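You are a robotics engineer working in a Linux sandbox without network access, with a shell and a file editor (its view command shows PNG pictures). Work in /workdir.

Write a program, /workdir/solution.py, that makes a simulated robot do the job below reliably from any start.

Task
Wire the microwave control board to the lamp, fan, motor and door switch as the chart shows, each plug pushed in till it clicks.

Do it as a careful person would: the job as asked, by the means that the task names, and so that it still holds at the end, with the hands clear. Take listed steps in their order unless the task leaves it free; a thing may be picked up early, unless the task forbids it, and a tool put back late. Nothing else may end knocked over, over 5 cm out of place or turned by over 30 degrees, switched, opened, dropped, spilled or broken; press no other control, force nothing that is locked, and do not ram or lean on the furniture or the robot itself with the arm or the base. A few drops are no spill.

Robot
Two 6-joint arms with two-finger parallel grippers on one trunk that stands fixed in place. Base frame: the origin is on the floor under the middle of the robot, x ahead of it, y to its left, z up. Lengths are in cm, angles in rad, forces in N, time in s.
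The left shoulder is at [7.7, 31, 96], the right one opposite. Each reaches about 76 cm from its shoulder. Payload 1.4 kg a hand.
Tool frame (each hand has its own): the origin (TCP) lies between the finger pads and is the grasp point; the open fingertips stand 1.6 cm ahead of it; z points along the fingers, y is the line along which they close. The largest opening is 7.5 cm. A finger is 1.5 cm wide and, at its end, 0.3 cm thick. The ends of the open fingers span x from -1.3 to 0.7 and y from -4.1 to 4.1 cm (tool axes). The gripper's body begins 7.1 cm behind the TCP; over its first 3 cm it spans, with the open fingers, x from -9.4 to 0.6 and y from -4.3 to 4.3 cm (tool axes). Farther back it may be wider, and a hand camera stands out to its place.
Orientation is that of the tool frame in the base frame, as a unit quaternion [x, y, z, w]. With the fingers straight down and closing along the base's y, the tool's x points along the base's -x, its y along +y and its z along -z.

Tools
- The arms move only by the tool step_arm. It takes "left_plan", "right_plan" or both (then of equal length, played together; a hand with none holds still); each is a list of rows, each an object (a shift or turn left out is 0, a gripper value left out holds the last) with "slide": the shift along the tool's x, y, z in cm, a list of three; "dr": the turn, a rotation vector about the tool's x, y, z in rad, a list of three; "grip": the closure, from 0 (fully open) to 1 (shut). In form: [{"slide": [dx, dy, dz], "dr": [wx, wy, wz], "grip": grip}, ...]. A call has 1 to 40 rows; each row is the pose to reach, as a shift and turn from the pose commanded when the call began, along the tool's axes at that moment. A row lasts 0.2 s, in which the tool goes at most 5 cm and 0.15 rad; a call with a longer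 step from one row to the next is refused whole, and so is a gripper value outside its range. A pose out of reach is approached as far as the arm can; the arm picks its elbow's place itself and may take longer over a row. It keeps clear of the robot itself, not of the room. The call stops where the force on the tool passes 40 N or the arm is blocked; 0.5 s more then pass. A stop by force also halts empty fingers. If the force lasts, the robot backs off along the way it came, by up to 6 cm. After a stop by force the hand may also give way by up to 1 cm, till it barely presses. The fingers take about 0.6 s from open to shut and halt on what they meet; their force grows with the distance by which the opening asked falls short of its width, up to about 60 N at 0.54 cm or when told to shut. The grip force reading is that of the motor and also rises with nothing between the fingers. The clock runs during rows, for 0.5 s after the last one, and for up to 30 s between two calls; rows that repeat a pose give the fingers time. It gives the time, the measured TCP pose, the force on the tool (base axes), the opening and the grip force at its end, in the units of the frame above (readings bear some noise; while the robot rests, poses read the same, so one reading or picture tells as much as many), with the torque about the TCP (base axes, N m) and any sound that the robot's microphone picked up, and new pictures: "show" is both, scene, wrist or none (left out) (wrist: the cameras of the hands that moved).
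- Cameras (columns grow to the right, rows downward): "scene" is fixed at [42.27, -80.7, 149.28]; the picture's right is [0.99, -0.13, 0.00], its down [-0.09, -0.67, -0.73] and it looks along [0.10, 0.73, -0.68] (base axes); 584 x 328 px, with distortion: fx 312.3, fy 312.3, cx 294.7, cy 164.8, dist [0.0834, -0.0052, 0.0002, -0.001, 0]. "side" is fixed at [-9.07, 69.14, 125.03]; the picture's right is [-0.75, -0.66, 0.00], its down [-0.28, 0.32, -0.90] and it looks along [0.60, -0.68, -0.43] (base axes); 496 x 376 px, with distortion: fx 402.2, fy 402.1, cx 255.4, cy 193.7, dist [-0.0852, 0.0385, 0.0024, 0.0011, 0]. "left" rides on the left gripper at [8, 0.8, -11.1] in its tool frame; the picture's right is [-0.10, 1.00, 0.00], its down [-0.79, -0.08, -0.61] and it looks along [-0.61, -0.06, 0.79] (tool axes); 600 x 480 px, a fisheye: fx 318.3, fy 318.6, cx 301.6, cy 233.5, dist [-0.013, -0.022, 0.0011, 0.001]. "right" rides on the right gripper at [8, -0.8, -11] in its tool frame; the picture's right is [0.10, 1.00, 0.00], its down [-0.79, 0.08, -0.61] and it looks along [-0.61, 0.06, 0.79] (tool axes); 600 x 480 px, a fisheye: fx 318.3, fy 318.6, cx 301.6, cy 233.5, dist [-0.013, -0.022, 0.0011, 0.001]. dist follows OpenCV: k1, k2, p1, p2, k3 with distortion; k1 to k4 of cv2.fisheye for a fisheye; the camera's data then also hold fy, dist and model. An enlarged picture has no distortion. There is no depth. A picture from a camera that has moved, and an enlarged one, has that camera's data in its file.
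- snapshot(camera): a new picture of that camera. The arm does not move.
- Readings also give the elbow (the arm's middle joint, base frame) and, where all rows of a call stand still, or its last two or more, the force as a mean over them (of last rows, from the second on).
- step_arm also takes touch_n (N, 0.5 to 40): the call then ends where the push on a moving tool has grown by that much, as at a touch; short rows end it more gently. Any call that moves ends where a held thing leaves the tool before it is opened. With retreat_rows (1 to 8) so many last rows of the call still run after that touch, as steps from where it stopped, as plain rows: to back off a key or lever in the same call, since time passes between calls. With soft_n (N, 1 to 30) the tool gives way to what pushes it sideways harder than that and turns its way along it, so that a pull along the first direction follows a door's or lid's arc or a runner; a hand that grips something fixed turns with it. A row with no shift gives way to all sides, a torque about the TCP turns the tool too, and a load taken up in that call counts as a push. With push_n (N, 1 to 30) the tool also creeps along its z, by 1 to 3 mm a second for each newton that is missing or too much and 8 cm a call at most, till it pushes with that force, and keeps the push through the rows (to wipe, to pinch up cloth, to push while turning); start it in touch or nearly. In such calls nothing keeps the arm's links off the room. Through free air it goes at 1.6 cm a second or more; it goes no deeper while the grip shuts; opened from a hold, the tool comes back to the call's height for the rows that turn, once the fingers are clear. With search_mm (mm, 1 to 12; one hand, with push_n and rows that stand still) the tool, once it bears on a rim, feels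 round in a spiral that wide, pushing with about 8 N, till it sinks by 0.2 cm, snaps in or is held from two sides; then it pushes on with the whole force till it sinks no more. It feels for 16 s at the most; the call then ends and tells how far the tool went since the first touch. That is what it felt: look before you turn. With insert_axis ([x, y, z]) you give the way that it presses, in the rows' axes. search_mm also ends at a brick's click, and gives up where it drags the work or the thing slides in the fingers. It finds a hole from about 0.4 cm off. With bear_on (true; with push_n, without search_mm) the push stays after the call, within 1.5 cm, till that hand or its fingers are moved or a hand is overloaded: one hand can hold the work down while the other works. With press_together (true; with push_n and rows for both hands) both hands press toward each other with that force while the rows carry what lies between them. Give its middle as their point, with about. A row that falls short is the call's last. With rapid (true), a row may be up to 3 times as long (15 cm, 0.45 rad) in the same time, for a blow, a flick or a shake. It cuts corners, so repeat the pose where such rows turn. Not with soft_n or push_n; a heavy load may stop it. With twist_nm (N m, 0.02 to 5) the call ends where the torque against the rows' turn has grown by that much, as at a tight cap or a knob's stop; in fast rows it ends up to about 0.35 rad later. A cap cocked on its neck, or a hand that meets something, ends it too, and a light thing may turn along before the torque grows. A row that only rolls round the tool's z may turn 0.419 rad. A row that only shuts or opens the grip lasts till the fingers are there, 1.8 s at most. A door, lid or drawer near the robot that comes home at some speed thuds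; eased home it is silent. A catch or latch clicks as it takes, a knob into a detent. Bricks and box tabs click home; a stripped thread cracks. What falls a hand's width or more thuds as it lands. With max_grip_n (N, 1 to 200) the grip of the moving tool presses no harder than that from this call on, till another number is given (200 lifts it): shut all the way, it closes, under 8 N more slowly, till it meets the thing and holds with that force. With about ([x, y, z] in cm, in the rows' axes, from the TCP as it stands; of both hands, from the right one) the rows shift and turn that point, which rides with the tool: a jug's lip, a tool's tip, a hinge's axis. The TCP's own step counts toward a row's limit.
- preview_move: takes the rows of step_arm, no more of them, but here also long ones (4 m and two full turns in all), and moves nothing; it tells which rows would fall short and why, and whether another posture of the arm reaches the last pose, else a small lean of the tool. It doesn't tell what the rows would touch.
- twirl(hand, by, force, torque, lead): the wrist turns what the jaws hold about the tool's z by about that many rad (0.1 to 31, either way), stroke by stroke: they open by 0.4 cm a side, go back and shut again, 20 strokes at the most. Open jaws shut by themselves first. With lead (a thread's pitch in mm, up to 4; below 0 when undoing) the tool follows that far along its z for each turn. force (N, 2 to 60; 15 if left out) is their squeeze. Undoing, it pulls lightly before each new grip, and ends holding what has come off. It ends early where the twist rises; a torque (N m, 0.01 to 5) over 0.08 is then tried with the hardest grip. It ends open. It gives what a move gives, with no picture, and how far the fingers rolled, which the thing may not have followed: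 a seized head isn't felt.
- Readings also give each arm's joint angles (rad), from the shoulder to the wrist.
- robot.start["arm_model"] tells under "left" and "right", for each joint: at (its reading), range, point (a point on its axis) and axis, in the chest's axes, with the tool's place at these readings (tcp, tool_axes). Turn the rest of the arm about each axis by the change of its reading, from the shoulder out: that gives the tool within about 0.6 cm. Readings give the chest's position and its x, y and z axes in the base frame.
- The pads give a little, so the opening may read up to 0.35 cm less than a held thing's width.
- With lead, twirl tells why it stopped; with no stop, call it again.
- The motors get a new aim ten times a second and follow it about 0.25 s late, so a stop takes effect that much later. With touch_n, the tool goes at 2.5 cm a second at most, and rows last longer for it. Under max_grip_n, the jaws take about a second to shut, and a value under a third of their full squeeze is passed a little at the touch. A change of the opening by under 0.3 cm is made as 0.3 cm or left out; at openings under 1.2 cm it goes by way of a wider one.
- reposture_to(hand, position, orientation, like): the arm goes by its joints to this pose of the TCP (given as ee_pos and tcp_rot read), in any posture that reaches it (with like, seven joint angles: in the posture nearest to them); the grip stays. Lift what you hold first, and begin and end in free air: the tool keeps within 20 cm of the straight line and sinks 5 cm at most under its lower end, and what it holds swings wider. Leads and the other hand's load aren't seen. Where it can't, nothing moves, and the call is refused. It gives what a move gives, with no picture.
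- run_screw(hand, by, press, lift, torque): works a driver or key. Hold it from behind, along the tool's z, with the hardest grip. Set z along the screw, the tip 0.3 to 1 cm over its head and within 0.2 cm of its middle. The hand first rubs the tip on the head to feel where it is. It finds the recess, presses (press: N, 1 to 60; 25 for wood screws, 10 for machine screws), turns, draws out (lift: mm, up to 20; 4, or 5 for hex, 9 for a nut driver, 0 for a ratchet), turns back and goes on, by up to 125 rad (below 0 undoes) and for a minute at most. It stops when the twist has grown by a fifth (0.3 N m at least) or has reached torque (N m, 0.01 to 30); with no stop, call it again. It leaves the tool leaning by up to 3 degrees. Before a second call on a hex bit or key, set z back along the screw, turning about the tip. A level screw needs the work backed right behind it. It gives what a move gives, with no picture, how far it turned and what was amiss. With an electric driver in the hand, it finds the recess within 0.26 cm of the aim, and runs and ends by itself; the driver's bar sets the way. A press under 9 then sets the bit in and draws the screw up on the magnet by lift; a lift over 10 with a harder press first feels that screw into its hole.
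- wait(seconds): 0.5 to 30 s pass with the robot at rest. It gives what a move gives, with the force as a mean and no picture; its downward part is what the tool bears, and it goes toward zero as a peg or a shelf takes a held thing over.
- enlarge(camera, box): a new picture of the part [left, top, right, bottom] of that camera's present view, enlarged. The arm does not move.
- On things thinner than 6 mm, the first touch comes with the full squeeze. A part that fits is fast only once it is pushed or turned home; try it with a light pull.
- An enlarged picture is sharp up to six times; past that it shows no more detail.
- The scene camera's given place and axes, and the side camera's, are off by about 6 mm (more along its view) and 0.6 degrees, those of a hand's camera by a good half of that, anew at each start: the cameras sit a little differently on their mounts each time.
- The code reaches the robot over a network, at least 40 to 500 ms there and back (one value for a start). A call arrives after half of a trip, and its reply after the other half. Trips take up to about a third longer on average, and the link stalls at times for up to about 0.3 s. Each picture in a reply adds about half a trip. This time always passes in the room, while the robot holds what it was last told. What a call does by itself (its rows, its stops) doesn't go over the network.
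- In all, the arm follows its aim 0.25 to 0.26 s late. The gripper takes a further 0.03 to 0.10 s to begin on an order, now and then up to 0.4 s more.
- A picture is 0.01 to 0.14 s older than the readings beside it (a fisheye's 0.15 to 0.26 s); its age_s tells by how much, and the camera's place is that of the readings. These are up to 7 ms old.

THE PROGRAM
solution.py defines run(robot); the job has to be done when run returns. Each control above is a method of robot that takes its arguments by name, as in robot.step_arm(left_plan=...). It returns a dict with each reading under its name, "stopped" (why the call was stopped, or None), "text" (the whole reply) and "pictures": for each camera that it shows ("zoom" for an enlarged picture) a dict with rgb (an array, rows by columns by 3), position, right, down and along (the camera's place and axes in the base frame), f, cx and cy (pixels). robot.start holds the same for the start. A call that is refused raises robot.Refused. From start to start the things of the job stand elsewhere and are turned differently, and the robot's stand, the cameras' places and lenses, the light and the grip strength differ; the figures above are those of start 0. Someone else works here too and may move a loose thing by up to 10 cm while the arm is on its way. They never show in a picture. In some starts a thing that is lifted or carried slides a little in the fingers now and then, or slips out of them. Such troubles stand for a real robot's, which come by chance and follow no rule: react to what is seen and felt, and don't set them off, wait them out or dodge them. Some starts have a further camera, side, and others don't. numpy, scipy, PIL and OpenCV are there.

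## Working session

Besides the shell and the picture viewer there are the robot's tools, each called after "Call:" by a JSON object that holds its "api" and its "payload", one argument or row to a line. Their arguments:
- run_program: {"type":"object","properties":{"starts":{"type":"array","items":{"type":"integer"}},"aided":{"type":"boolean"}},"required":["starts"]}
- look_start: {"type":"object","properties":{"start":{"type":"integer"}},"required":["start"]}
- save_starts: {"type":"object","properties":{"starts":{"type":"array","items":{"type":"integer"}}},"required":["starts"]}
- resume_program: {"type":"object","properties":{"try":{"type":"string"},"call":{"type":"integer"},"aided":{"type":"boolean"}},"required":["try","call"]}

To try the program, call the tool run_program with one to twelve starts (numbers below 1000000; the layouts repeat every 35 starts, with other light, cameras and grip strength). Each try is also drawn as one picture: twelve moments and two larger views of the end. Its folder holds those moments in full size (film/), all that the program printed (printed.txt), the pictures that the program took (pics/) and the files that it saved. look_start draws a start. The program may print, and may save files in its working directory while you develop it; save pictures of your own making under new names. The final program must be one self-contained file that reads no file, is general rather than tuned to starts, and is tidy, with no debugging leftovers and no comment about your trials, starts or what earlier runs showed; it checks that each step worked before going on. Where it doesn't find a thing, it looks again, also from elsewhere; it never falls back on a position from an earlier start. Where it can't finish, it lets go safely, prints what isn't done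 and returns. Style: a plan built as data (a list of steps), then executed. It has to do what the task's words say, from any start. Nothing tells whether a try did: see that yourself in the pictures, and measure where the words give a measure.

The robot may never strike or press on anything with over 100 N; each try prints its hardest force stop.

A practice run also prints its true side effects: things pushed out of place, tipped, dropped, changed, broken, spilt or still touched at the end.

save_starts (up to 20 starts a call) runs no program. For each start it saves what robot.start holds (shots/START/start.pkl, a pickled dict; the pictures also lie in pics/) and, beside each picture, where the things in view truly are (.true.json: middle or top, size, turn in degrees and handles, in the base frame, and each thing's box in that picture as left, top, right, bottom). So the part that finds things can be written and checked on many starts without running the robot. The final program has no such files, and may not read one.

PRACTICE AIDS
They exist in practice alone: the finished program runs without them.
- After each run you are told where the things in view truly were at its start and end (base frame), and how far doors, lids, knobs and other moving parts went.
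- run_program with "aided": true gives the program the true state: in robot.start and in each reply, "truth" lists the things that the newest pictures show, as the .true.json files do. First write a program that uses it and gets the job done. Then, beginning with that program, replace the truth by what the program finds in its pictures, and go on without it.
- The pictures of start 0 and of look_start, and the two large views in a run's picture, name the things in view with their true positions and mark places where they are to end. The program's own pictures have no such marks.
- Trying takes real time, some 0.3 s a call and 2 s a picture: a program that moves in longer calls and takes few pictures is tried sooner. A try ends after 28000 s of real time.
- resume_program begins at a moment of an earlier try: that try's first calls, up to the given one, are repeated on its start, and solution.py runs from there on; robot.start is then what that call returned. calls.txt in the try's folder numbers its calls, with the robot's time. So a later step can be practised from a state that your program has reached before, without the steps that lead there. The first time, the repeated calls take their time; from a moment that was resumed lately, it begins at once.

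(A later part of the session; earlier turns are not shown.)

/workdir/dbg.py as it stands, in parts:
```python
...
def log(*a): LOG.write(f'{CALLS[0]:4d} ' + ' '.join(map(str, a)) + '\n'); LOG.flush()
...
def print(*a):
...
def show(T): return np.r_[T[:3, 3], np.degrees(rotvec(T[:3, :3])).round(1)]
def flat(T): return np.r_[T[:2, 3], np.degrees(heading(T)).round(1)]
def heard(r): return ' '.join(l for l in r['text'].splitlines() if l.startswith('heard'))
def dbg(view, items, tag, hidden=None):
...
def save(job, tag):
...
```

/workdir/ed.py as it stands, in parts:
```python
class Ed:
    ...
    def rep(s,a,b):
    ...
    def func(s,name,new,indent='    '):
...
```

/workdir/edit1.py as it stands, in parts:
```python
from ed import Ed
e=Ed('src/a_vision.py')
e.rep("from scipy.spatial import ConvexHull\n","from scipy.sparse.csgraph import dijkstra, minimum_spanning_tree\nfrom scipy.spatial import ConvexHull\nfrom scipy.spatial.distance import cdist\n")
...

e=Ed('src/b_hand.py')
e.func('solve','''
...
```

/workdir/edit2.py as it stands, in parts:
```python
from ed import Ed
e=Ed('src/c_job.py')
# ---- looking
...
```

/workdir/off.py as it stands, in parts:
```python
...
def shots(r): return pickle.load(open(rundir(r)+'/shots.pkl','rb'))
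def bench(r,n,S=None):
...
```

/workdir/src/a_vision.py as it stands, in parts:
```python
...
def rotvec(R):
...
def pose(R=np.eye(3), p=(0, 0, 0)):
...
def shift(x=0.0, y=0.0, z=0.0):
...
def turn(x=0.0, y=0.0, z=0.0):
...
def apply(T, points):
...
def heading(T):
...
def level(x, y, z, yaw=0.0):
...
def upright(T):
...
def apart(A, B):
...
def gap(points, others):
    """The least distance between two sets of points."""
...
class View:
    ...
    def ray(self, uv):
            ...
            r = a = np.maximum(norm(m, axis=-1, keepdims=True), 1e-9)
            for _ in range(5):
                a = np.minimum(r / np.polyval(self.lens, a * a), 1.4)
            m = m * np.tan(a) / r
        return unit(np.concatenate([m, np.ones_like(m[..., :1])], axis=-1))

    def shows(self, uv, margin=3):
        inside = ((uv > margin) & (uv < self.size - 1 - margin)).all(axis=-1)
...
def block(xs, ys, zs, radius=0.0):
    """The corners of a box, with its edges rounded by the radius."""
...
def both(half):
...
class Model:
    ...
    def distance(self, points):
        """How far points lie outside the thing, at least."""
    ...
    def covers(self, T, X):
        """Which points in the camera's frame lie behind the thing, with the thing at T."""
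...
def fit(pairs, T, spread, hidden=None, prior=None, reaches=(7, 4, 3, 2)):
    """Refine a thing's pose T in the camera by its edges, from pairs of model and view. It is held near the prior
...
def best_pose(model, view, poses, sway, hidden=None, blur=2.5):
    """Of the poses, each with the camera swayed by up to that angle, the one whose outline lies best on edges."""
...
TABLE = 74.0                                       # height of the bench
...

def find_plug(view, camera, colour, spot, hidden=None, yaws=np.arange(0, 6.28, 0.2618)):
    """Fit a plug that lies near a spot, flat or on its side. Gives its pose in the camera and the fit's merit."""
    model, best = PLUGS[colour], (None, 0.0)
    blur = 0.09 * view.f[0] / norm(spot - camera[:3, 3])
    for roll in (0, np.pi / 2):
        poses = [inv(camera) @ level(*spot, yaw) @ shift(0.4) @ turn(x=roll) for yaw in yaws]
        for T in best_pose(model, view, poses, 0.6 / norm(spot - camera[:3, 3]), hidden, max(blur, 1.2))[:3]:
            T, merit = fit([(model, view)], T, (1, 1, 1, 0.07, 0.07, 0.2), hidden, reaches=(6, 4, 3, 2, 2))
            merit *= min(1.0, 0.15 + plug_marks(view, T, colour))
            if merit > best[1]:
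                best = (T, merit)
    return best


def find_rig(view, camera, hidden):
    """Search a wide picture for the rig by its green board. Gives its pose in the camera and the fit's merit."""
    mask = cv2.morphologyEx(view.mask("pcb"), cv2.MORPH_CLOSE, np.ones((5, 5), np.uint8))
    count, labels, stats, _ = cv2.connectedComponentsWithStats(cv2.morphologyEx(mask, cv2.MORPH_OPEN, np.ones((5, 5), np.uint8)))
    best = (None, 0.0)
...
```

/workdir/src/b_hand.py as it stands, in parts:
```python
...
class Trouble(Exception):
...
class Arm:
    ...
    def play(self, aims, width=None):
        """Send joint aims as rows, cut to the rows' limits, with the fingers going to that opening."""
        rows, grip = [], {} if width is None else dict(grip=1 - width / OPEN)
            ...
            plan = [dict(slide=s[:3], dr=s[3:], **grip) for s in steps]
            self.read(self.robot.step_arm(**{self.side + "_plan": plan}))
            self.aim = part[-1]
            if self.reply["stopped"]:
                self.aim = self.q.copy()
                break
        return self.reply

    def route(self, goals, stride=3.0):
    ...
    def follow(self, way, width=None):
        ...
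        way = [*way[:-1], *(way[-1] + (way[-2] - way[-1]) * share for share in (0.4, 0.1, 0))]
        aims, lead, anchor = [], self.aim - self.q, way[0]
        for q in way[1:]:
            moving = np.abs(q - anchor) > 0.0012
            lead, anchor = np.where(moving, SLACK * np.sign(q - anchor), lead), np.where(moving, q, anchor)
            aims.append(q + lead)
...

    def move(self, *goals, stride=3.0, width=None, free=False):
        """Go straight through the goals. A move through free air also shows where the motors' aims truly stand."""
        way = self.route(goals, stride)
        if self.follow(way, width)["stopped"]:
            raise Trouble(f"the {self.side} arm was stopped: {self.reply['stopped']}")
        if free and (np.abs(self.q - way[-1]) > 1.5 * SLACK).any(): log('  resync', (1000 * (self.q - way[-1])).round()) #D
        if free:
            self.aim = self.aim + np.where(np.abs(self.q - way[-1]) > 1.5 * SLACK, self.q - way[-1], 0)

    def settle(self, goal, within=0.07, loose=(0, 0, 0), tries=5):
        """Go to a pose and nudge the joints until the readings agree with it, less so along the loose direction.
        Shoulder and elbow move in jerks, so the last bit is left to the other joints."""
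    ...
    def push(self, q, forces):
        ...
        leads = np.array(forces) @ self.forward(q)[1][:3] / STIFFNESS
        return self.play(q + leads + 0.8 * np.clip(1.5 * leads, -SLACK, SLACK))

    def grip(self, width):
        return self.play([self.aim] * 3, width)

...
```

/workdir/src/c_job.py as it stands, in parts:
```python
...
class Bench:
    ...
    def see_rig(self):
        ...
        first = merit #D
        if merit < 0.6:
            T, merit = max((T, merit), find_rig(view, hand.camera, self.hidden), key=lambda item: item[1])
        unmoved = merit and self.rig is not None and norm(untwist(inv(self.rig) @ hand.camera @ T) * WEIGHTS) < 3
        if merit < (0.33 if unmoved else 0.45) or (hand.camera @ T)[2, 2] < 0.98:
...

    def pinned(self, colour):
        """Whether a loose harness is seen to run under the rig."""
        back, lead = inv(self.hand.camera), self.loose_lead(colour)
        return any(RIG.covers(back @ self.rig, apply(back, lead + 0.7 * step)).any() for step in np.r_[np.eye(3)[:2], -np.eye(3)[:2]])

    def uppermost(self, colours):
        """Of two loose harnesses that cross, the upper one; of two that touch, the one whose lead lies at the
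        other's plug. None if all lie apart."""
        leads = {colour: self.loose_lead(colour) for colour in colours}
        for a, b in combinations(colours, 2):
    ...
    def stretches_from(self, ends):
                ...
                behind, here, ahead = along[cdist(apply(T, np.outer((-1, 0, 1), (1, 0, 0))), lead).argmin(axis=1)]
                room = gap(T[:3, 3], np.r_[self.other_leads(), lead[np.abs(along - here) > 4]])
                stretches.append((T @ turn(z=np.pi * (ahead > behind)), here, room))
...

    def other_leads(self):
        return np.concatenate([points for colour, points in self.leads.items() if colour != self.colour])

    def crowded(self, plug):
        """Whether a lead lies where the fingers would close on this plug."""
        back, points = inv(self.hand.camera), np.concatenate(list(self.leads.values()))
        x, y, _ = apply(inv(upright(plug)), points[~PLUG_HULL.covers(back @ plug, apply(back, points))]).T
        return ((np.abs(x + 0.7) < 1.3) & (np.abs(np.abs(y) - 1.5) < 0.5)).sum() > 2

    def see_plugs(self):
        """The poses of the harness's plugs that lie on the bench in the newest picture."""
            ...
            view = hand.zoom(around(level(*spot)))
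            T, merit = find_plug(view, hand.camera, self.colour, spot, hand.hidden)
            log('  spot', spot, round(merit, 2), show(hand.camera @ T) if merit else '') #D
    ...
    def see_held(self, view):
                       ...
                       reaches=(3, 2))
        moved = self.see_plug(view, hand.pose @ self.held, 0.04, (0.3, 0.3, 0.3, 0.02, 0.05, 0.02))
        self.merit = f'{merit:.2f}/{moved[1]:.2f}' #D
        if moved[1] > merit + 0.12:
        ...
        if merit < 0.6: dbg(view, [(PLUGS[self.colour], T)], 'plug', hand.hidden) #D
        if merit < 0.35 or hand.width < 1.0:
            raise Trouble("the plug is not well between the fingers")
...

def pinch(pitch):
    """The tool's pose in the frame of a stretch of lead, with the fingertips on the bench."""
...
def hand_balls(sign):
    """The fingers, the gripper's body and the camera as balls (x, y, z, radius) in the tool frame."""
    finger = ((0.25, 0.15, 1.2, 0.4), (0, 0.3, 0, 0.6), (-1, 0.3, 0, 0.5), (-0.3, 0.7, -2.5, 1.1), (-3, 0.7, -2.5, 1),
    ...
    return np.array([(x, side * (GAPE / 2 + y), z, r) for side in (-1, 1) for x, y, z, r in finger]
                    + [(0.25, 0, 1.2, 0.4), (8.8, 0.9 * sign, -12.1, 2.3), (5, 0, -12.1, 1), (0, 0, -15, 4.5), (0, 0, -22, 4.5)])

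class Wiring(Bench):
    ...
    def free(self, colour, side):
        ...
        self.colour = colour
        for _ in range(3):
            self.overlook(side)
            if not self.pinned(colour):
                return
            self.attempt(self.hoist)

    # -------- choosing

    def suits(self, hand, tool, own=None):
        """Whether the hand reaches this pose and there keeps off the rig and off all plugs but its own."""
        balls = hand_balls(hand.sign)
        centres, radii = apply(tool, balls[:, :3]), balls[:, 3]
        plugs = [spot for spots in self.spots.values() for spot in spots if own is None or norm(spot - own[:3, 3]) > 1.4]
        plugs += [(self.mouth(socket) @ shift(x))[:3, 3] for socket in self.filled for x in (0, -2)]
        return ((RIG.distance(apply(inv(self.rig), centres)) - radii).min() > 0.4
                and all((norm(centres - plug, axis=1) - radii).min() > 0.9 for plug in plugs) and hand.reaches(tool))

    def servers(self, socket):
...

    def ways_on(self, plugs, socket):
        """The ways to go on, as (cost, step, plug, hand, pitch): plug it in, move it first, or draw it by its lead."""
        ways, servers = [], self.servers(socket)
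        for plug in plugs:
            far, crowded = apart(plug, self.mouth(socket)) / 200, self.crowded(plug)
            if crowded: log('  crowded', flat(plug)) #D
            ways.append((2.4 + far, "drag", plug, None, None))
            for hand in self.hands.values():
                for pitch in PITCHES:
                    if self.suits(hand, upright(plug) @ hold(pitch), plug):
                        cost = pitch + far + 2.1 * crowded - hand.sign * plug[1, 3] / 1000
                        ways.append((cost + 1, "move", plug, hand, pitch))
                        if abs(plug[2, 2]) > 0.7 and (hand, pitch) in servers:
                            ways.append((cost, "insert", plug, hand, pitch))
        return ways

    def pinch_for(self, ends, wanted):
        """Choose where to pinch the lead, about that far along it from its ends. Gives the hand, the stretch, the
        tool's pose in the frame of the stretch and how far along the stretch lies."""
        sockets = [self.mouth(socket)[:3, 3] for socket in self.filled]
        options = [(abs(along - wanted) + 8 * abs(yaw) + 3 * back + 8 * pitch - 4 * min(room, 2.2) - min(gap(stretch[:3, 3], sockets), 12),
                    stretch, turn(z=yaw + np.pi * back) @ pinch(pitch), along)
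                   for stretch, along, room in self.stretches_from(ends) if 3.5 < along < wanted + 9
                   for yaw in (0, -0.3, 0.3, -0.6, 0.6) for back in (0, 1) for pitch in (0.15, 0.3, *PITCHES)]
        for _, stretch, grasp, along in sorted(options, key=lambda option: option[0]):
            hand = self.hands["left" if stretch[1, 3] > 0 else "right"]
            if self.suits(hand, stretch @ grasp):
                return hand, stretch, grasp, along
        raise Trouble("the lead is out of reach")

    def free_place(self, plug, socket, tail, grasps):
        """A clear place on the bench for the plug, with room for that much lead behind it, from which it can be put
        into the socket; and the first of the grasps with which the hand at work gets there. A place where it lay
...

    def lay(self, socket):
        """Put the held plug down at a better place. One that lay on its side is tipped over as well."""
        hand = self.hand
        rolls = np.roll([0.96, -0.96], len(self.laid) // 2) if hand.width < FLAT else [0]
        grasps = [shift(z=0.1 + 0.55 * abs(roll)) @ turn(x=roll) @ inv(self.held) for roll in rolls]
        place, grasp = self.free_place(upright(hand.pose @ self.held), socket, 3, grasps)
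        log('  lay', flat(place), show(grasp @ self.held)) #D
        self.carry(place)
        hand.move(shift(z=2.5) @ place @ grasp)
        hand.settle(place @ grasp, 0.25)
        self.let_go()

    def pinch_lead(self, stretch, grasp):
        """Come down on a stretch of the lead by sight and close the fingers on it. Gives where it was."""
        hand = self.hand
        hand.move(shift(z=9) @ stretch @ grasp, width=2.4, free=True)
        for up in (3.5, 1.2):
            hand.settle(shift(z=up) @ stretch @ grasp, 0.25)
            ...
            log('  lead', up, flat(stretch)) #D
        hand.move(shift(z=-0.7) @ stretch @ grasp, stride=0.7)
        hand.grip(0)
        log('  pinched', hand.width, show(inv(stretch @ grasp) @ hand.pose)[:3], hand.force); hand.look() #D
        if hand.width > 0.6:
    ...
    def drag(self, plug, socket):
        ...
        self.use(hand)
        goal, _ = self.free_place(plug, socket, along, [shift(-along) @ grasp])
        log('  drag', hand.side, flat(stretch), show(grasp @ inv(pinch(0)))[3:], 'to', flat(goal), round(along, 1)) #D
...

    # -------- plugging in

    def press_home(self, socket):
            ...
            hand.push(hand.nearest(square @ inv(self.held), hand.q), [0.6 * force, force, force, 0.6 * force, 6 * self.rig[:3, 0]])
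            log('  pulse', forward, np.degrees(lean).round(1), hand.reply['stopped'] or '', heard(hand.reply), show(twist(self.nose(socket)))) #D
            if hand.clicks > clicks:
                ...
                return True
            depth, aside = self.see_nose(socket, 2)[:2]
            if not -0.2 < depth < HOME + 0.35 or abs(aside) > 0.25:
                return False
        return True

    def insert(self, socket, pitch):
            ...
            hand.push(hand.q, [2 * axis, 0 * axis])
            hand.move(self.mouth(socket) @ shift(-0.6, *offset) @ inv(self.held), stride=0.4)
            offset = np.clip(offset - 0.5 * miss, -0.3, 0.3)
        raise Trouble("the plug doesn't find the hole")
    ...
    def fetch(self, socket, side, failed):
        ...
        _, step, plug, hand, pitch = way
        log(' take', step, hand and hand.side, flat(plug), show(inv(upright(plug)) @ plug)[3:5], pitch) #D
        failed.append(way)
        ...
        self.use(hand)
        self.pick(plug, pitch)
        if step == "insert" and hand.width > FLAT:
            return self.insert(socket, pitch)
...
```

View /workdir/m.png

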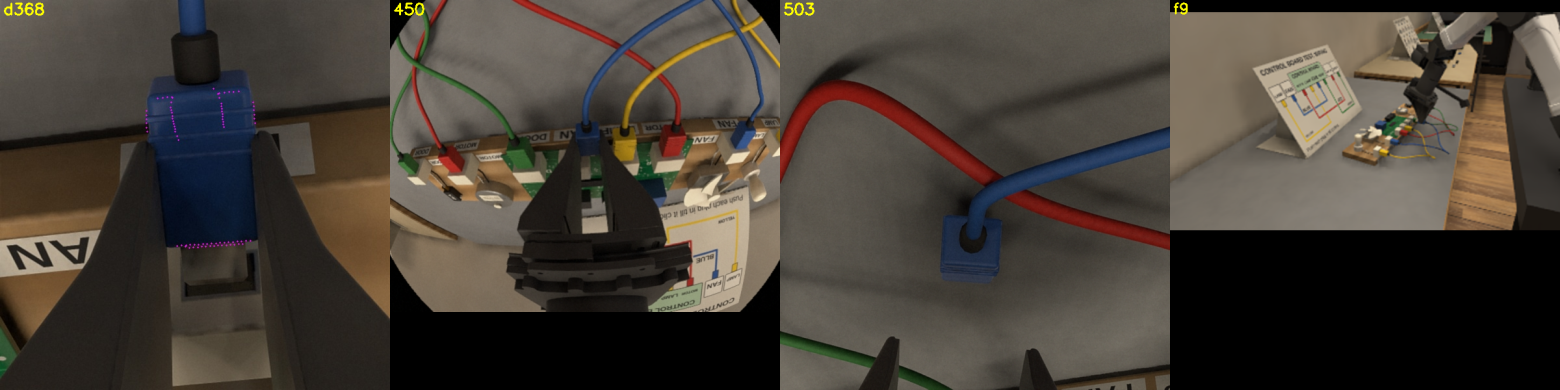

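```bash
cd /workdir && mkdir -p old/v3 && cp src/*.py old/v3/ && cat > edit3.py <<'EOF'
from ed import Ed
e=Ed('src/a_vision.py')
e.func('find_plug','''
def find_plug(view, camera, colour, spot, hidden=None, yaws=np.arange(0, 6.28, 0.2618)):
    """Fit a plug that lies near a spot: flat, on its side or tilted by its lead. Gives its pose in the camera and
    the fit's merit."""
    model, best = PLUGS[colour], (None, 0.0)
    blur = 0.09 * view.f[0] / norm(spot - camera[:3, 3])
    for tilts in ([(0, 0), (90, 0)], [(45, 0), (-45, 0), (0, 28), (90, 28), (0, -24), (90, -24)]):
        for roll, slope in np.radians(tilts):
            poses = [inv(camera) @ level(*spot, yaw) @ turn(y=slope) @ shift(0.4) @ turn(x=roll) for yaw in yaws]
            for T in best_pose(model, view, poses, 0.6 / norm(spot - camera[:3, 3]), hidden, max(blur, 1.2))[:3]:
                T, merit = fit([(model, view)], T, (1, 1, 1, 0.07, 0.07, 0.2), hidden, reaches=(6, 4, 3, 2, 2))
                merit *= min(1.0, 0.15 + plug_marks(view, T, colour))
                if merit > best[1]:
                    best = (T, merit)
        if best[1] > 0.9:
            break
    return best
''','')
e.save()

e=Ed('src/b_hand.py')
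e.rep('''        """Send joint aims as rows, cut to the rows' limits, with the fingers going to that opening."""''',
'''        """Send joint aims as rows, cut to the rows' limits, with the fingers going to that opening. Gives why the
        arm was stopped, if it was."""''')
e.rep('''            self.read(self.robot.step_arm(**{self.side + "_plan": plan}))
            self.aim = part[-1]
            if self.reply["stopped"]:
                self.aim = self.q.copy()
                break
        return self.reply
''','''            stopped = self.read(self.robot.step_arm(**{self.side + "_plan": plan}))["stopped"]
            self.aim = part[-1]
            if stopped:
                self.anchor()
                return stopped
        return None

    def anchor(self):
        """Aim the motors afresh at where the arm is. Rows count from their aim, which a stop or a detour changes."""
        self.aim, T = self.q.copy(), self.forward(self.q)[0]
        self.read(self.robot.reposture_to(hand=self.side, position=T[:3, 3].tolist(), like=np.insert(self.q, 2, 0).tolist(),
                                          orientation=Rotation.from_matrix(T[:3, :3]).as_quat().tolist()))
''')
e.rep("aims, lead, anchor = [], self.aim - self.q, way[0]","aims, lead, last = [], self.aim - self.q, way[0]")
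e.rep("moving = np.abs(q - anchor) > 0.0012","moving = np.abs(q - last) > 0.0012")
e.rep("lead, anchor = np.where(moving, SLACK * np.sign(q - anchor), lead), np.where(moving, q, anchor)","lead, last = np.where(moving, SLACK * np.sign(q - last), lead), np.where(moving, q, last)")
e.func('move','''
    def move(self, *goals, stride=3.0, width=None, free=False):
        """Go straight through the goals. A move through free air also shows whether the aims are still known."""
        way = self.route(goals, stride)
        stopped = self.follow(way, width)
        if stopped:
            raise Trouble(f"the {self.side} arm {stopped}")
        if free and (np.abs(self.q - way[-1]) > 0.012 + SLACK).any():
            log('  resync', (1000 * (self.q - way[-1])).round()) #D
            self.anchor()
''')
e.rep("        return self.play(q + leads","        self.play(q + leads")
e.rep("        return self.play([self.aim] * 3, width)","        self.play([self.aim] * 3, width)")
e.save()

e=Ed('src/c_job.py')
e.rep('''        if merit < 0.6:
            T, merit = max((T, merit), find_rig(view, hand.camera, self.hidden), key=lambda item: item[1])
''','''        found = find_rig(view, hand.camera, self.hidden) if merit < 0.5 else (T, merit)
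        if found[1] > merit + 0.08:
            T, merit = found
''')
e.func('pinned','''
    def pinned(self, colour):
        """Whether the lead of a loose harness is lost from sight at the rig, and so runs under it."""
        back, lead, plugs = inv(self.hand.camera), self.loose_lead(colour), self.spots[colour][:2]
        if len(plugs) == 2 and gap(plugs[1], lead[trace(lead, plugs[:1]) < 1.3 * LEAD]) < 1:
            return False
        steps = 0.7 * np.r_[np.eye(3)[:2], -np.eye(3)[:2]]
        return any(RIG.covers(back @ self.rig, apply(back, lead + step)).any() for step in steps)
''')
e.func('other_leads','''
    def other_leads(self):
        """Points on the bench where the other harnesses lie, or over which they hang from their sockets."""
        return np.concatenate([self.tails() * (1, 1, 0) + (0, 0, TABLE),
                               *(points for colour, points in self.leads.items() if colour != self.colour)])

    def tails(self):
        """Points along the plugs that are in and the start of their leads."""
        return np.reshape([apply(self.mouth(socket), (-x, 0, -x * x / 40)) for socket in self.filled for x in range(7)], (-1, 3))
''')
e.func('crowded','''
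    def crowding(self, plug):
        """Whether something lies where the fingers would close on a plug, and whether another lead runs over it."""
        back, points = inv(self.hand.camera), np.concatenate(list(self.leads.values()))
        x, y, _ = apply(inv(upright(plug)), points[~PLUG_HULL.covers(back @ plug, apply(back, points))]).T
        beside = (np.abs(x + 0.4) < 1.6) & (np.abs(np.abs(y) - 1.6) < 0.6)
        x, y, _ = apply(inv(upright(plug)), self.other_leads()).T
        return beside.sum() > 2, ((np.abs(x - 0.3) < 2) & (np.abs(y) < 0.5)).sum() > 1
''')
e.rep('''        moved = self.see_plug(view, hand.pose @ self.held, 0.04, (0.3, 0.3, 0.3, 0.02, 0.05, 0.02))
''','''        guesses = [self.held @ shift(-0.85) @ turn(y=slope) @ shift(0.85) for slope in (0, 0.2, -0.2, 0.4, -0.4)]
        moved = max((self.see_plug(view, hand.pose @ guess, 0.04, (0.3, 0.3, 0.3, 0.02, 0.05, 0.02))
                     for guess in guesses[:1 if merit > 0.7 else 5]), key=lambda item: item[1])
''')
e.rep("if merit < 0.35 or hand.width < 1.0:","if merit < 0.42 or hand.width < 1.0:")
e.rep('''def pinch(pitch):''','''def seat(plug):
    """The frame in which to grip a plug: level, or tilted with it as far as the fingers can follow."""
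    roll = (np.arctan2(plug[2, 1], plug[2, 2]) + np.pi / 2) % np.pi - np.pi / 2
    roll -= np.pi / 2 * np.sign(roll) * on_side(plug)
    slope = np.clip(-np.arcsin(plug[2, 0]), -0.2, 0.5)
    return upright(plug) @ turn(y=slope * (abs(slope) > 0.1)) @ turn(x=roll * (abs(roll) > 0.1))


def on_side(plug):
    return abs(plug[2, 1]) > 1.2 * abs(plug[2, 2])


def pinch(pitch):''')
e.rep('''+ [(0.25, 0, 1.2, 0.4), (8.8, 0.9 * sign, -12.1, 2.3), (5, 0, -12.1, 1), (0, 0, -15, 4.5), (0, 0, -22, 4.5)])''',
'''+ [(0.25, 0, 1.2, 0.4), (-0.5, 0, -1, 1.2), (-2.5, 0, -2.5, 1.2), (8.8, 0.9 * sign, -12.1, 2.3),
                       (5, 0, -12.1, 1), (0, 0, -15, 4.5), (0, 0, -22, 4.5)])''')
e.rep('"""The fingers, the gripper\'s body and the camera as balls','"""The fingers, the room between them, the gripper\'s body and the camera as balls')
e.rep('''        for _ in range(3):
            self.overlook(side)
            if not self.pinned(colour):
                return
            self.attempt(self.hoist)
''','''        for _ in range(5):
            self.overlook(side)
            if not self.pinned(colour):
                return
            self.attempt(self.tow)
''')
e.func('suits','''
    def suits(self, hand, tool, own=None):
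        """Whether the hand reaches this pose and there keeps off the rig and the plugs, but for those by its own."""
        balls = hand_balls(hand.sign)
        centres, radii = apply(tool, balls[:, :3]), balls[:, 3]
        plugs = [spot for spots in self.spots.values() for spot in spots if own is None or norm(spot - own[:3, 3]) > 4]
        room = cdist(np.r_[self.tails(), np.reshape(plugs, (-1, 3))], centres) - radii
        return (room > 0.7).all() and (RIG.distance(apply(inv(self.rig), centres)) > radii + 0.4).all() and hand.reaches(tool)
''')
e.func('ways_on','''
    def ways_on(self, plugs, socket):
        """The ways to go on, as (cost, step, plug, hand, pitch): plug it in, move it first (by its upper half, where
        the fingers would catch more) or draw it by its lead."""
        ways, servers = [], self.servers(socket)
        for plug in plugs:
            far, (crowded, covered) = apart(plug, self.mouth(socket)) / 200, self.crowding(plug)
            if crowded or covered: log('  crowded', flat(plug), covered) #D
            ways.append((2.4 + far, "drag", plug, None, None))
            for hand, pitch in product(self.hands.values(), PITCHES):
                if self.suits(hand, seat(plug) @ hold(pitch), plug):
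                    cost = pitch + far + 1.5 * covered - hand.sign * plug[1, 3] / 1000
                    ways.append((cost + 1 + 0.2 * crowded, "lift" if crowded else "move", plug, hand, pitch))
                    if not on_side(plug) and not crowded and (hand, pitch) in servers:
                        ways.append((cost, "insert", plug, hand, pitch))
        return ways
''')
e.func('pinch_for','''
    def pinch_for(self, ends, wanted):
        """Choose where to pinch the lead, about that far along it from its ends, clear of other leads and in the
        camera's view. Gives the hand, the stretch, the tool's pose in its frame and how far along it lies."""
        options = [(abs(along - wanted) + 8 * abs(yaw) + 3 * back + 8 * pitch - 4 * min(room, 2.2) - 0.2 * abs(stretch[1, 3])
                    - min(gap(stretch[:3, 3], self.tails()), 8), stretch, turn(z=yaw + np.pi * back) @ pinch(pitch), along)
                   for stretch, along, room in self.stretches_from(ends) if 3 < along < wanted + 9 and room > 1.3
                   for yaw in np.arange(-0.9, 1, 0.3) for back in (0, 1) for pitch in (0.15, 0.3, *PITCHES)]
        for _, stretch, grasp, along in sorted(options, key=lambda option: option[0]):
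            hand = self.hands["left" if stretch[1, 3] > 0 else "right"]
            back = inv(shift(z=1.2) @ stretch @ grasp @ hand.mount)
            sight = apply(back @ stretch, block(both(1), both(1.5), both(0)))
            if not RIG.covers(back @ self.rig, sight).any() and self.suits(hand, stretch @ grasp):
                return hand, stretch, grasp, along
        raise Trouble("the lead is out of reach")
''')
e.func('free_place','''
    def free_place(self, plug, socket, tail, landings):
        """A clear place on the bench for the plug, with room for that much lead behind it, from which it can be put
        into the socket; and the tool's poses there, by one of the landings (lists of poses against the place).
        A place where it lay before is shunned, since the lead may tip it over there again."""
        others, servers = self.other_leads(), self.servers(socket)
        anchors = [self.mouth(k) for k, colour in self.filled.items() if colour == self.colour]
        options = []
        for x, y, yaw in product(np.arange(36, 62, 2.0), np.arange(-50, 51, 2.0), (0, -0.35, 0.35, -0.8, 0.8, -1.3, 1.3)):
            place = level(x, y, LYING, heading(self.rig) + yaw)
            line = apply(place, np.outer(np.linspace(2, -tail, 6), (1, 0, 0)))
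            if line[-1, 0] > 33 and all(apart(place, a) < 25 for a in anchors) and RIG.distance(apply(inv(self.rig), line)).min() > 3.5:
                again = sum(max(0, 6 - apart(place, old) - 6 * abs(heading(place) - heading(old))) for old in self.laid)
                cost = (1.3 * apart(place, plug) + apart(place, self.mouth(socket)) + 12 * abs(yaw) + 3 * again
                        + 60 / (0.5 + min(gap(line[:4], others), 7)))
                options += [(cost + 15 * i, place, landing) for i, landing in enumerate(landings)]
        for _, place, landing in sorted(options, key=lambda option: option[0]):
            if (all(self.suits(self.hand, place @ tool, plug) for tool in landing[::-1])
                    and any(self.suits(hand, place @ shift(1.5) @ hold(pitch), plug) for hand, pitch in servers[:3])):
                self.laid.append(place)
                return place, [place @ tool for tool in landing]
        raise Trouble("there is no free place for the plug")
''')
e.func('pick','''
    def pick(self, plug, pitch, shallow=False):
        """Come down on a plug by sight and close the fingers on it; if shallow, on its upper half only."""
        hand, frame, grasp = self.hand, seat(plug), shift(z=0.35 * shallow) @ hold(pitch)
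        self.pitch = pitch #D
        hand.move(frame @ shift(z=9) @ grasp, width=GAPE - 0.7 * (shallow or abs(frame[2, 1]) > 0.3), free=True)
        for up, sway in ((4, 0.1), (1.2, 0.05), (0, 0.04), (0, 0.04), (0, 0.04)):
            hand.settle(frame @ shift(z=up) @ grasp, 0.3 if up else 0.12)
            view = hand.zoom(around(plug, 0.2 + 0.4 * up))
            T, merit = self.see_plug(view, plug, sway, (1, 1, 1, 0.05, 0.05, 0.1))
            for spot in thick_spots(view, hand.camera, self.colour, plug[2, 3]) if merit < 0.6 else ():
                if norm(spot - plug[:3, 3]) < 3.5:
                    found = find_plug(view, hand.camera, self.colour, spot, hand.hidden, heading(plug) + np.array([-0.2, 0, 0.2]))
                    T, merit = max((T, merit), found, key=lambda item: item[1])
            if merit < 0.7: dbg(view, [(PLUGS[self.colour], T)], 'plug', hand.hidden) #D
            if merit < 0.45:
                raise Trouble("the plug isn't where it was")
            hand.learn(T, plug[2, 3], 0)
            plug = hand.camera @ T
            swing = norm(rotvec(frame[:3, :3].T @ seat(plug)[:3, :3]))
            frame = seat(plug) if swing < 0.6 else upright(plug) @ inv(upright(frame)) @ frame
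            miss = grasp @ inv(hand.pose) @ frame
            log('  down', up, flat(plug), tilt(plug), 'miss', show(miss), round(merit, 2), hand.nudges) #D
            if not up and (np.abs(miss[:3, 3]) < (0.25, 0.4, 0.17)).all():
                break
        if norm(miss[:3, 3]) > 0.8:
            raise Trouble("the hand doesn't get down to the plug")
        hand.grip(0)
        slope = np.arcsin(frame[:3, 2] @ plug[:3, 0])
        self.held = inv(grasp) @ shift(miss[0, 3], 0, miss[2, 3]) @ turn(y=rotvec(miss[:3, :3])[1] - slope * (abs(slope) > 0.1))
        log('  gripped', hand.width) #D
        if not 1.0 < hand.width < 1.65:
            raise Trouble("the fingers didn't close on the plug")
''')
e.func('lay','''
    def lay(self, socket):
        """Put the held plug down at a better place. One that lay on its side is first rolled right over in the air,
        the way it leaned, so that the twist that stays in its lead helps it to fall flat."""
        hand, plug = self.hand, self.hand.pose @ self.held
        sense = np.sign(plug[2, 1]) if abs(plug[2, 1]) > 0.1 else (-1) ** len(self.laid)
        stages = [[(2.5, 0), (0.1, 0)]]
        if hand.width < FLAT:
            stages = [[(6, 0.3 * s), (6, 1.52 * s), (4, 1.08 * s), (0.8, 1.08 * s)] for s in (sense, -sense)]
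        landings = [[shift(z=z) @ turn(x=roll) @ inv(self.held) for z, roll in stage] for stage in stages]
        place, (*way, down) = self.free_place(plug, socket, 3, landings)
        log('  lay', flat(place), tilt(down @ self.held)[0]) #D
        self.carry(place)
        hand.move(*way)
        hand.settle(down, 0.25)
        self.let_go()
''')
e.rep('''        hand.move(shift(z=-0.7) @ stretch @ grasp, stride=0.7)
''','''        for up in (0.1, -0.35, -0.75, -1.1):
            hand.move(shift(z=up) @ stretch @ grasp, stride=0.7)
            if hand.force[2] > 6:
                break
''')
e.rep("log('  pinched', hand.width,","log('  pinched', up, hand.width,")
e.rep("goal, _ = self.free_place(plug, socket, along, [shift(-along) @ grasp])","goal, _ = self.free_place(plug, socket, along, [[shift(-along) @ grasp]])")
e.rep('''    # -------- plugging in
''','''    def tow(self):
        """Pinch a lead that runs under the rig and draw it out lengthwise, far past the rig's end."""
        hand, stretch, grasp, _ = self.pinch_for(self.spots[self.colour][:2], LEAD / 2)
        self.use(hand)
        x, y, z = stretch[:3, 3]
        yaw, way = heading(stretch @ grasp @ DOWN), []
        for back, out, up, share in ((0, abs(y) + 5, 2.5, 0.2), (0, max(abs(y) + 8, 52), 6, 1), (10, 57, 4, 1), (14, 57, 0.6, 1)):
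            swing = share * np.clip(0.5 * hand.sign - yaw, -0.6, 0.6)
            poses = [level(max(x - back - less, 38), out * hand.sign, z + up, heading(stretch) + swing) @ grasp for less in range(16)]
            way.append(next((T for T in poses if hand.reaches(T)), poses[-1]))
        log('  tow', self.colour, flat(stretch), show(grasp @ inv(pinch(0)))[3:], [T[:2, 3].round() for T in way], round(_, 1)) #D
        self.pinch_lead(stretch, grasp)
        hand.move(*way[:2], stride=1.5)
        log('  towed', hand.width, way[1][:3, 3] - hand.pose[:3, 3], hand.force); hand.look() #D
        hand.move(*way[2:], stride=1.5)
        log('  towed', hand.width, way[-1][:3, 3] - hand.pose[:3, 3], hand.force); hand.look() #D
        self.let_go()

    # -------- plugging in
''')
e.rep("hand.reply['stopped'] or '', ","")
e.rep('''            depth, aside = self.see_nose(socket, 2)[:2]
            if not -0.2 < depth < HOME + 0.35 or abs(aside) > 0.25:
                return False
''','''            if abs(self.nose(socket)[2]) > 1.2:
                self.see_nose(socket)
                return False
            depth, aside, up = self.see_nose(socket, 2)[:3]
            if not -0.2 < depth < HOME + 0.35 or abs(aside) > 0.25 or abs(up) > 0.4:
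                return False
''')
e.rep('''            hand.move(self.mouth(socket) @ shift(-0.6, *offset) @ inv(self.held), stride=0.4)
''','''            hand.move(*(self.mouth(socket) @ shift(-0.7, *at) @ inv(self.held) for at in (self.nose(socket)[1:3], offset)), stride=0.5)
''')
e.rep("        self.pick(plug, pitch)\n        if step","        self.pick(plug, pitch, step == \"lift\")\n        if step")
e.rep("show(inv(upright(plug)) @ plug)[3:5], pitch) #D","tilt(plug), pitch) #D")
e.save()
s=open('dbg.py').read()
if 'def tilt' not in s: open('dbg.py','w').write(s.replace("def heard(","def tilt(T): return np.degrees([(np.arctan2(T[2, 1], T[2, 2]) + np.pi / 2) % np.pi - np.pi / 2, -np.arcsin(T[2, 0])]).round()\ndef heard(",1))
EOF
python3 edit3.py && python3 names.py | grep -v 'unused local' && cat > t6.py <<'EOF'
exec(open('t3.py').read().rsplit("if __name__",1)[0])
def tilt(T): return np.degrees([(np.arctan2(T[2, 1], T[2, 2]) + np.pi / 2) % np.pi - np.pi / 2, -np.arcsin(T[2, 0])]).round()
def wide(r,n): return next(k for k in sorted(shots('/workdir/runs/'+r))[::-1] if k<=n and pic('/workdir/runs/'+r,k).lens is not None)
class Done(Exception): pass
def stop(*a,**k): raise Done
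if __name__=='__main__':
  for r,n,c in (('025_start42',322,'yellow'),('025_start49',335,'yellow'),('025_start60',676,'blue'),('025_start69',317,'yellow'),('025_start69',349,'yellow'),('025_start62',38,'yellow'),('025_start48',10,'green')):
    j=bench2(r,wide(r,n)); j.see_bench(); j.colour=c; t=time.time()
    print(r,n,'pinned',j.pinned(c),end=' ')
    try:
        hand,stretch,grasp,along=j.pinch_for(j.spots[c][:2],LEAD/2); print(flat(stretch),show(grasp@inv(pinch(0)))[3:],round(along,1),round(time.time()-t,1))
        j.pinch_lead=lambda *a:None; j.let_go=lambda:None; j.hand.move=lambda *w,**k:print('     ',[(T[:3,3].round().tolist(),round(heading(T@DOWN),2),j.hand.reaches(T)) for T in w]); j.tow()
    except Trouble as e: print(e)
  j,v=bench('/workdir/runs/025_start46',298); j.pitch=.44; h0=j.held.copy(); t=time.time(); j.see_held(v); print('held',show(hold(.44)@j.held),round(time.time()-t,1))
  j,v=bench('/workdir/runs/025_start46',503); sp=thick_spots(v,j.hand.camera,'blue',LYING); t=time.time(); T,m=find_plug(v,j.hand.camera,'blue',sp[0],j.hand.hidden); print(flat(j.hand.camera@T),tilt(j.hand.camera@T),m,round(time.time()-t,1))
EOF
python3 t6.py
```

```text
attrs undefined set()
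used once run
long lines [1082, 1105, 1269, 1287, 1321] lines 1470
025_start42 322 pinned True [63.76 22.72 14.  ] [-13.4 -27.7 -50.4] 3.9 2.1
      [([64.0, 28.0, 78.0], -0.54, True), ([59.0, 52.0, 82.0], -0.06, True)]
      [([54.0, 57.0, 80.0], -0.06, True), ([50.0, 57.0, 76.0], -0.06, True)]
025_start49 335 pinned True [62.78 24.57 18.9 ] [ -7.6 -24.4 -33.8] 7.2 0.9
      [([63.0, 30.0, 78.0], -0.15, True), ([58.0, 52.0, 82.0], 0.33, True)]
      [([53.0, 57.0, 80.0], 0.33, True), ([49.0, 57.0, 76.0], 0.33, True)]
025_start60 676 pinned True [63.45 30.59 26.2 ] [ -0.  -29.8  -0. ] 4.2 0.6
      [([63.0, 35.0, 78.0], 0.47, True), ([59.0, 52.0, 82.0], 0.5, True)]
      [([53.0, 57.0, 80.0], 0.5, True), ([49.0, 57.0, 76.0], 0.5, True)]
025_start69 317 pinned True [57.98 29.13  6.8 ] [ -0.  -17.2  -0. ] 11.4 1.1
      [([58.0, 34.0, 78.0], 0.2, True), ([53.0, 52.0, 82.0], 0.5, True)]
      [([48.0, 57.0, 80.0], 0.5, True), ([44.0, 57.0, 76.0], 0.5, True)]
025_start69 349 pinned True [ 55.76  30.89 122.5 ] [ -2.6  -8.3 -34.3] 17.7 1.1
      [([56.0, 36.0, 78.0], 1.42, True), ([50.0, 52.0, 82.0], 0.94, True)]
      [([46.0, 57.0, 80.0], 0.94, True), ([42.0, 57.0, 76.0], 0.94, True)]
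025_start62 38 pinned False [ 42.33  16.25 -51.7 ] [-0.  -8.6 -0. ] 18.4 0.2
      [([43.0, 21.0, 78.0], -0.78, True), ([43.0, 52.0, 82.0], -0.3, True)]
      [([38.0, 57.0, 80.0], -0.3, True), ([38.0, 57.0, 76.0], -0.3, True)]
025_start48 10 pinned True [ 44.95 -18.06 -88.8 ] [-0.  -8.6 -0. ] 18.0 0.1
      [([45.0, -23.0, 78.0], -1.43, True), ([45.0, -52.0, 82.0], -0.95, True)]
      [([38.0, -57.0, 80.0], -0.95, True), ([38.0, -57.0, 76.0], -0.95, True)]
held [  0.36  -0.03  -0.2    0.6  -27.9   -0.  ] 0.2
[ 37.66  -1.55 -33.  ] [-0. 29.] 0.9807692307692307 2.1
```

```bash
cd /workdir && ls && cat build.sh && cat lg.sh && wc -l src/* && cat dbg.py
```

```text
armx.py
ba0.py
ba1.py
ba2.py
build.sh
cal1.py
cross.py
dbg.py
dev.py
dev2.py
e1.py
e2.py
e26.py
e3.py
e30.py
e4.py
e5.py
e6.py
e7.py
e8.py
e9.py
ecommon.py
ed.py
edit1.py
edit2.py
edit3.py
exp.py
fits.pkl
ins.sh
kin.py
lay.py
lg.sh
m.png
m1.png
m2.png
maps.py
mont.py
names.py
off.py
old
pics
pv.py
reach.py
runs
shots
solution.py
src
start0
t1.py
t2.py
t3.py
t4.py
t5.py
t6.py
t7.py
t8.py
t9.py
tip_006_start13_left.png
tip_006_start13_right.png
tip_006_start1_left.png
tip_006_start1_right.png
vis.py
x1.py
x2.py
#!/bin/bash
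# build.sh            -> a b c d + dbg.py
# build.sh final      -> without debug lines
# build.sh FILE       -> a b c d + dbg.py + FILE (defines experiment(robot))
cd /workdir
if [ "$1" = final ]; then cat src/[a-d]_*.py | grep -v '#D$' > solution.py
else cat src/[a-d]_*.py dbg.py $1 > solution.py; fi
python3 -c "import ast;ast.parse(open('/workdir/solution.py').read())" && wc -l solution.py
#!/bin/bash
# lg.sh RUN : short log (one line per connect with events)
for d in /workdir/runs/$1*; do echo "## $(basename $d): pecks $(grep -c ' peck' $d/log.txt) pulses $(grep -c ' pulse' $d/log.txt) snaps $(grep ' pulse.*snap' $d/log.txt | awk '{printf $3" "}')"
grep '====\|!!\|\*\*\| take \| hoist \|entangled\|crowded\|resync\| drag \|pinched\|END\|no rig\|Error\|  lay\|empty' $d/log.txt | sed -E "s/'colour': //;s/'socket': //;s/, 'side'.*//;s/connect \{//;s/ +/ /g;s/\[ /[/g;s/ \]/]/g;s/\. / /g;s/\.\]/]/g;s/'//g; s/(take [a-zN]+ [a-zA-Z]+) \[([-0-9]+)[.0-9]* ([-0-9]+)[.0-9]* ([-0-9]+)[.0-9]*\] \[([-0-9]+)[.0-9]* ([-0-9]+)[.0-9]*\]/\1(\2,\3,\4;\5,\6)/;s/take //;s/ plug:/:/;s/END.*\} /END /" | cut -c1-110 | awk '/====/{if(l!~/====[^|]*$/ && l!~/====[^|]*\| *[0-9]+ insert[^|]*$/)print l; l=$0; next}{l=l" |"$0}END{print l}' | sed 's/==== //'; done
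  450 src/a_vision.py
  245 src/b_hand.py
  776 src/c_job.py
   39 src/d_plan.py
 1510 total


# ================= debug harness
import pickle, time, os, builtins, traceback
np.set_printoptions(suppress=True, precision=2, linewidth=200, legacy='1.25')
LOG = open('log.txt', 'w'); CALLS = [0]; ROBOT = [None]
def log(*a): LOG.write(f'{CALLS[0]:4d} ' + ' '.join(map(str, a)) + '\n'); LOG.flush()
TROUBLES = [0, 5]; MAXCALLS = [750]
class Abort(Exception): pass
def print(*a):
    log('!!', *a); TROUBLES[0] += 1
    if TROUBLES[0] > TROUBLES[1]: raise Abort
def show(T): return np.r_[T[:3, 3], np.degrees(rotvec(T[:3, :3])).round(1)]
def flat(T): return np.r_[T[:2, 3], np.degrees(heading(T)).round(1)]
def tilt(T): return np.degrees([(np.arctan2(T[2, 1], T[2, 2]) + np.pi / 2) % np.pi - np.pi / 2, -np.arcsin(T[2, 0])]).round()
def heard(r): return ' '.join(l for l in r['text'].splitlines() if l.startswith('heard'))
def dbg(view, items, tag, hidden=None):
    im = view.rgb[:, :, ::-1].copy()
    for k, (model, T) in enumerate(items):
        for u in view.project(apply(T, model.outline(T, hidden if k == 0 else None, view)[0])):
            cv2.circle(im, tuple(np.round(u).astype(int)), 1, (255, 0, 255) if k == 0 else (255, 255, 0), -1)
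    cv2.imwrite(f'd{CALLS[0]:03d}_{tag}.jpg', im)
def truth(job, socket):
    t = ROBOT[0].last.get('truth')
    if not t: return ''
    t = t['things'] if isinstance(t, dict) else t
    rig = [e for e in t if 'rig' in e['name']]
    if not rig: return ''
    R = level(*rig[0]['centre'][:2], 74, np.radians(rig[0]['yaw'] + 90))
    pl = [apply(inv(R), e['centre']) - [FACE - TIP, SOCKETS[socket], HOLE] for e in t if e['name'] == job.colour + ' harness plug']
    return f"TRUE {min(pl, key=norm) if pl else ''}"
class Spy:
    time = 0
    def __init__(s, robot): s.robot, s.start, s.Refused, s.last = robot, robot.start, robot.Refused, robot.start
    def __getattr__(s, name):
        def call(**kw):
            if CALLS[0] > MAXCALLS[0] or os.path.exists('/workdir/STOP'): raise Abort
            s.last = r = getattr(s.robot, name)(**kw); CALLS[0] += 1; s.time = r.get('time_s', s.time)
            if r.get('stopped') or (heard(r) and 'snap' not in heard(r)): log('** ', name, r.get('stopped'), heard(r))
            if name in ('snapshot', 'enlarge') and JOB[0] is not None:
                j = JOB[0]; h = j.hand
                SHOTS[CALLS[0]] = dict(side=h.side, camera=h.camera, mount=h.mount.copy(), width=h.width, rig=j.rig, held=j.held, filled=dict(j.filled), colour=j.colour, grey=getattr(h, 'view', None) and h.view.grey)
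            return r
        return call
JOB = [None]; SHOTS = {}
def save(job, tag):
    robot = job.hands['left'].robot
    state = {k: v for k, v in job.__dict__.items() if k not in ('hands', 'hand', 'robot', 'faults')}
    hands = {s: {k: v for k, v in h.__dict__.items() if k not in ('robot', 'reply', 'view')} for s, h in job.hands.items()}
    pickle.dump((state, hands, job.hand and job.hand.side), open(f'state_{CALLS[0]:03d}_{tag}.pkl', 'wb'))
def restore(robot, path):
    state, hands, side = pickle.load(open(path, 'rb'))
    job = Wiring.__new__(Wiring); job.__dict__.update(state); job.hands = {}
    for s, d in hands.items():
        h = job.hands[s] = Hand.__new__(Hand); h.__dict__.update(d); h.robot = robot
    job.hand = job.hands.get(side); job.robot = robot; job.faults = (Trouble, robot.Refused); JOB[0] = job
    for h in job.hands.values(): h.look()
    return job
_connect, _init = Wiring.connect, Wiring.__init__
def connect(self, *a, **k):
    log('==== connect', a or k, round(ROBOT[0].time), 'cpu', round(time.process_time()), time.strftime('%H:%M:%S')); save(self, 'connect')
    try: return _connect(self, *a, **k)
    finally: pickle.dump(SHOTS, open('shots.pkl', 'wb'))
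def init(self, robot): _init(self, robot); JOB[0] = self
Wiring.connect, Wiring.__init__ = connect, init
_run = run
def run(robot):
    ROBOT[0] = Spy(robot)
    try: (globals().get('experiment') or _run)(ROBOT[0])
    except Abort: builtins.print('aborted')
    except Exception: log(traceback.format_exc()); raise
    finally:
        pickle.dump(SHOTS, open('shots.pkl', 'wb'))
        log('END', JOB[0] and JOB[0].filled, round(ROBOT[0].time), 'cpu', round(time.process_time()), time.strftime('%H:%M:%S'))
        builtins.print('in', JOB[0] and len(JOB[0].filled), 'calls', CALLS[0], 'troubles', TROUBLES[0])
```

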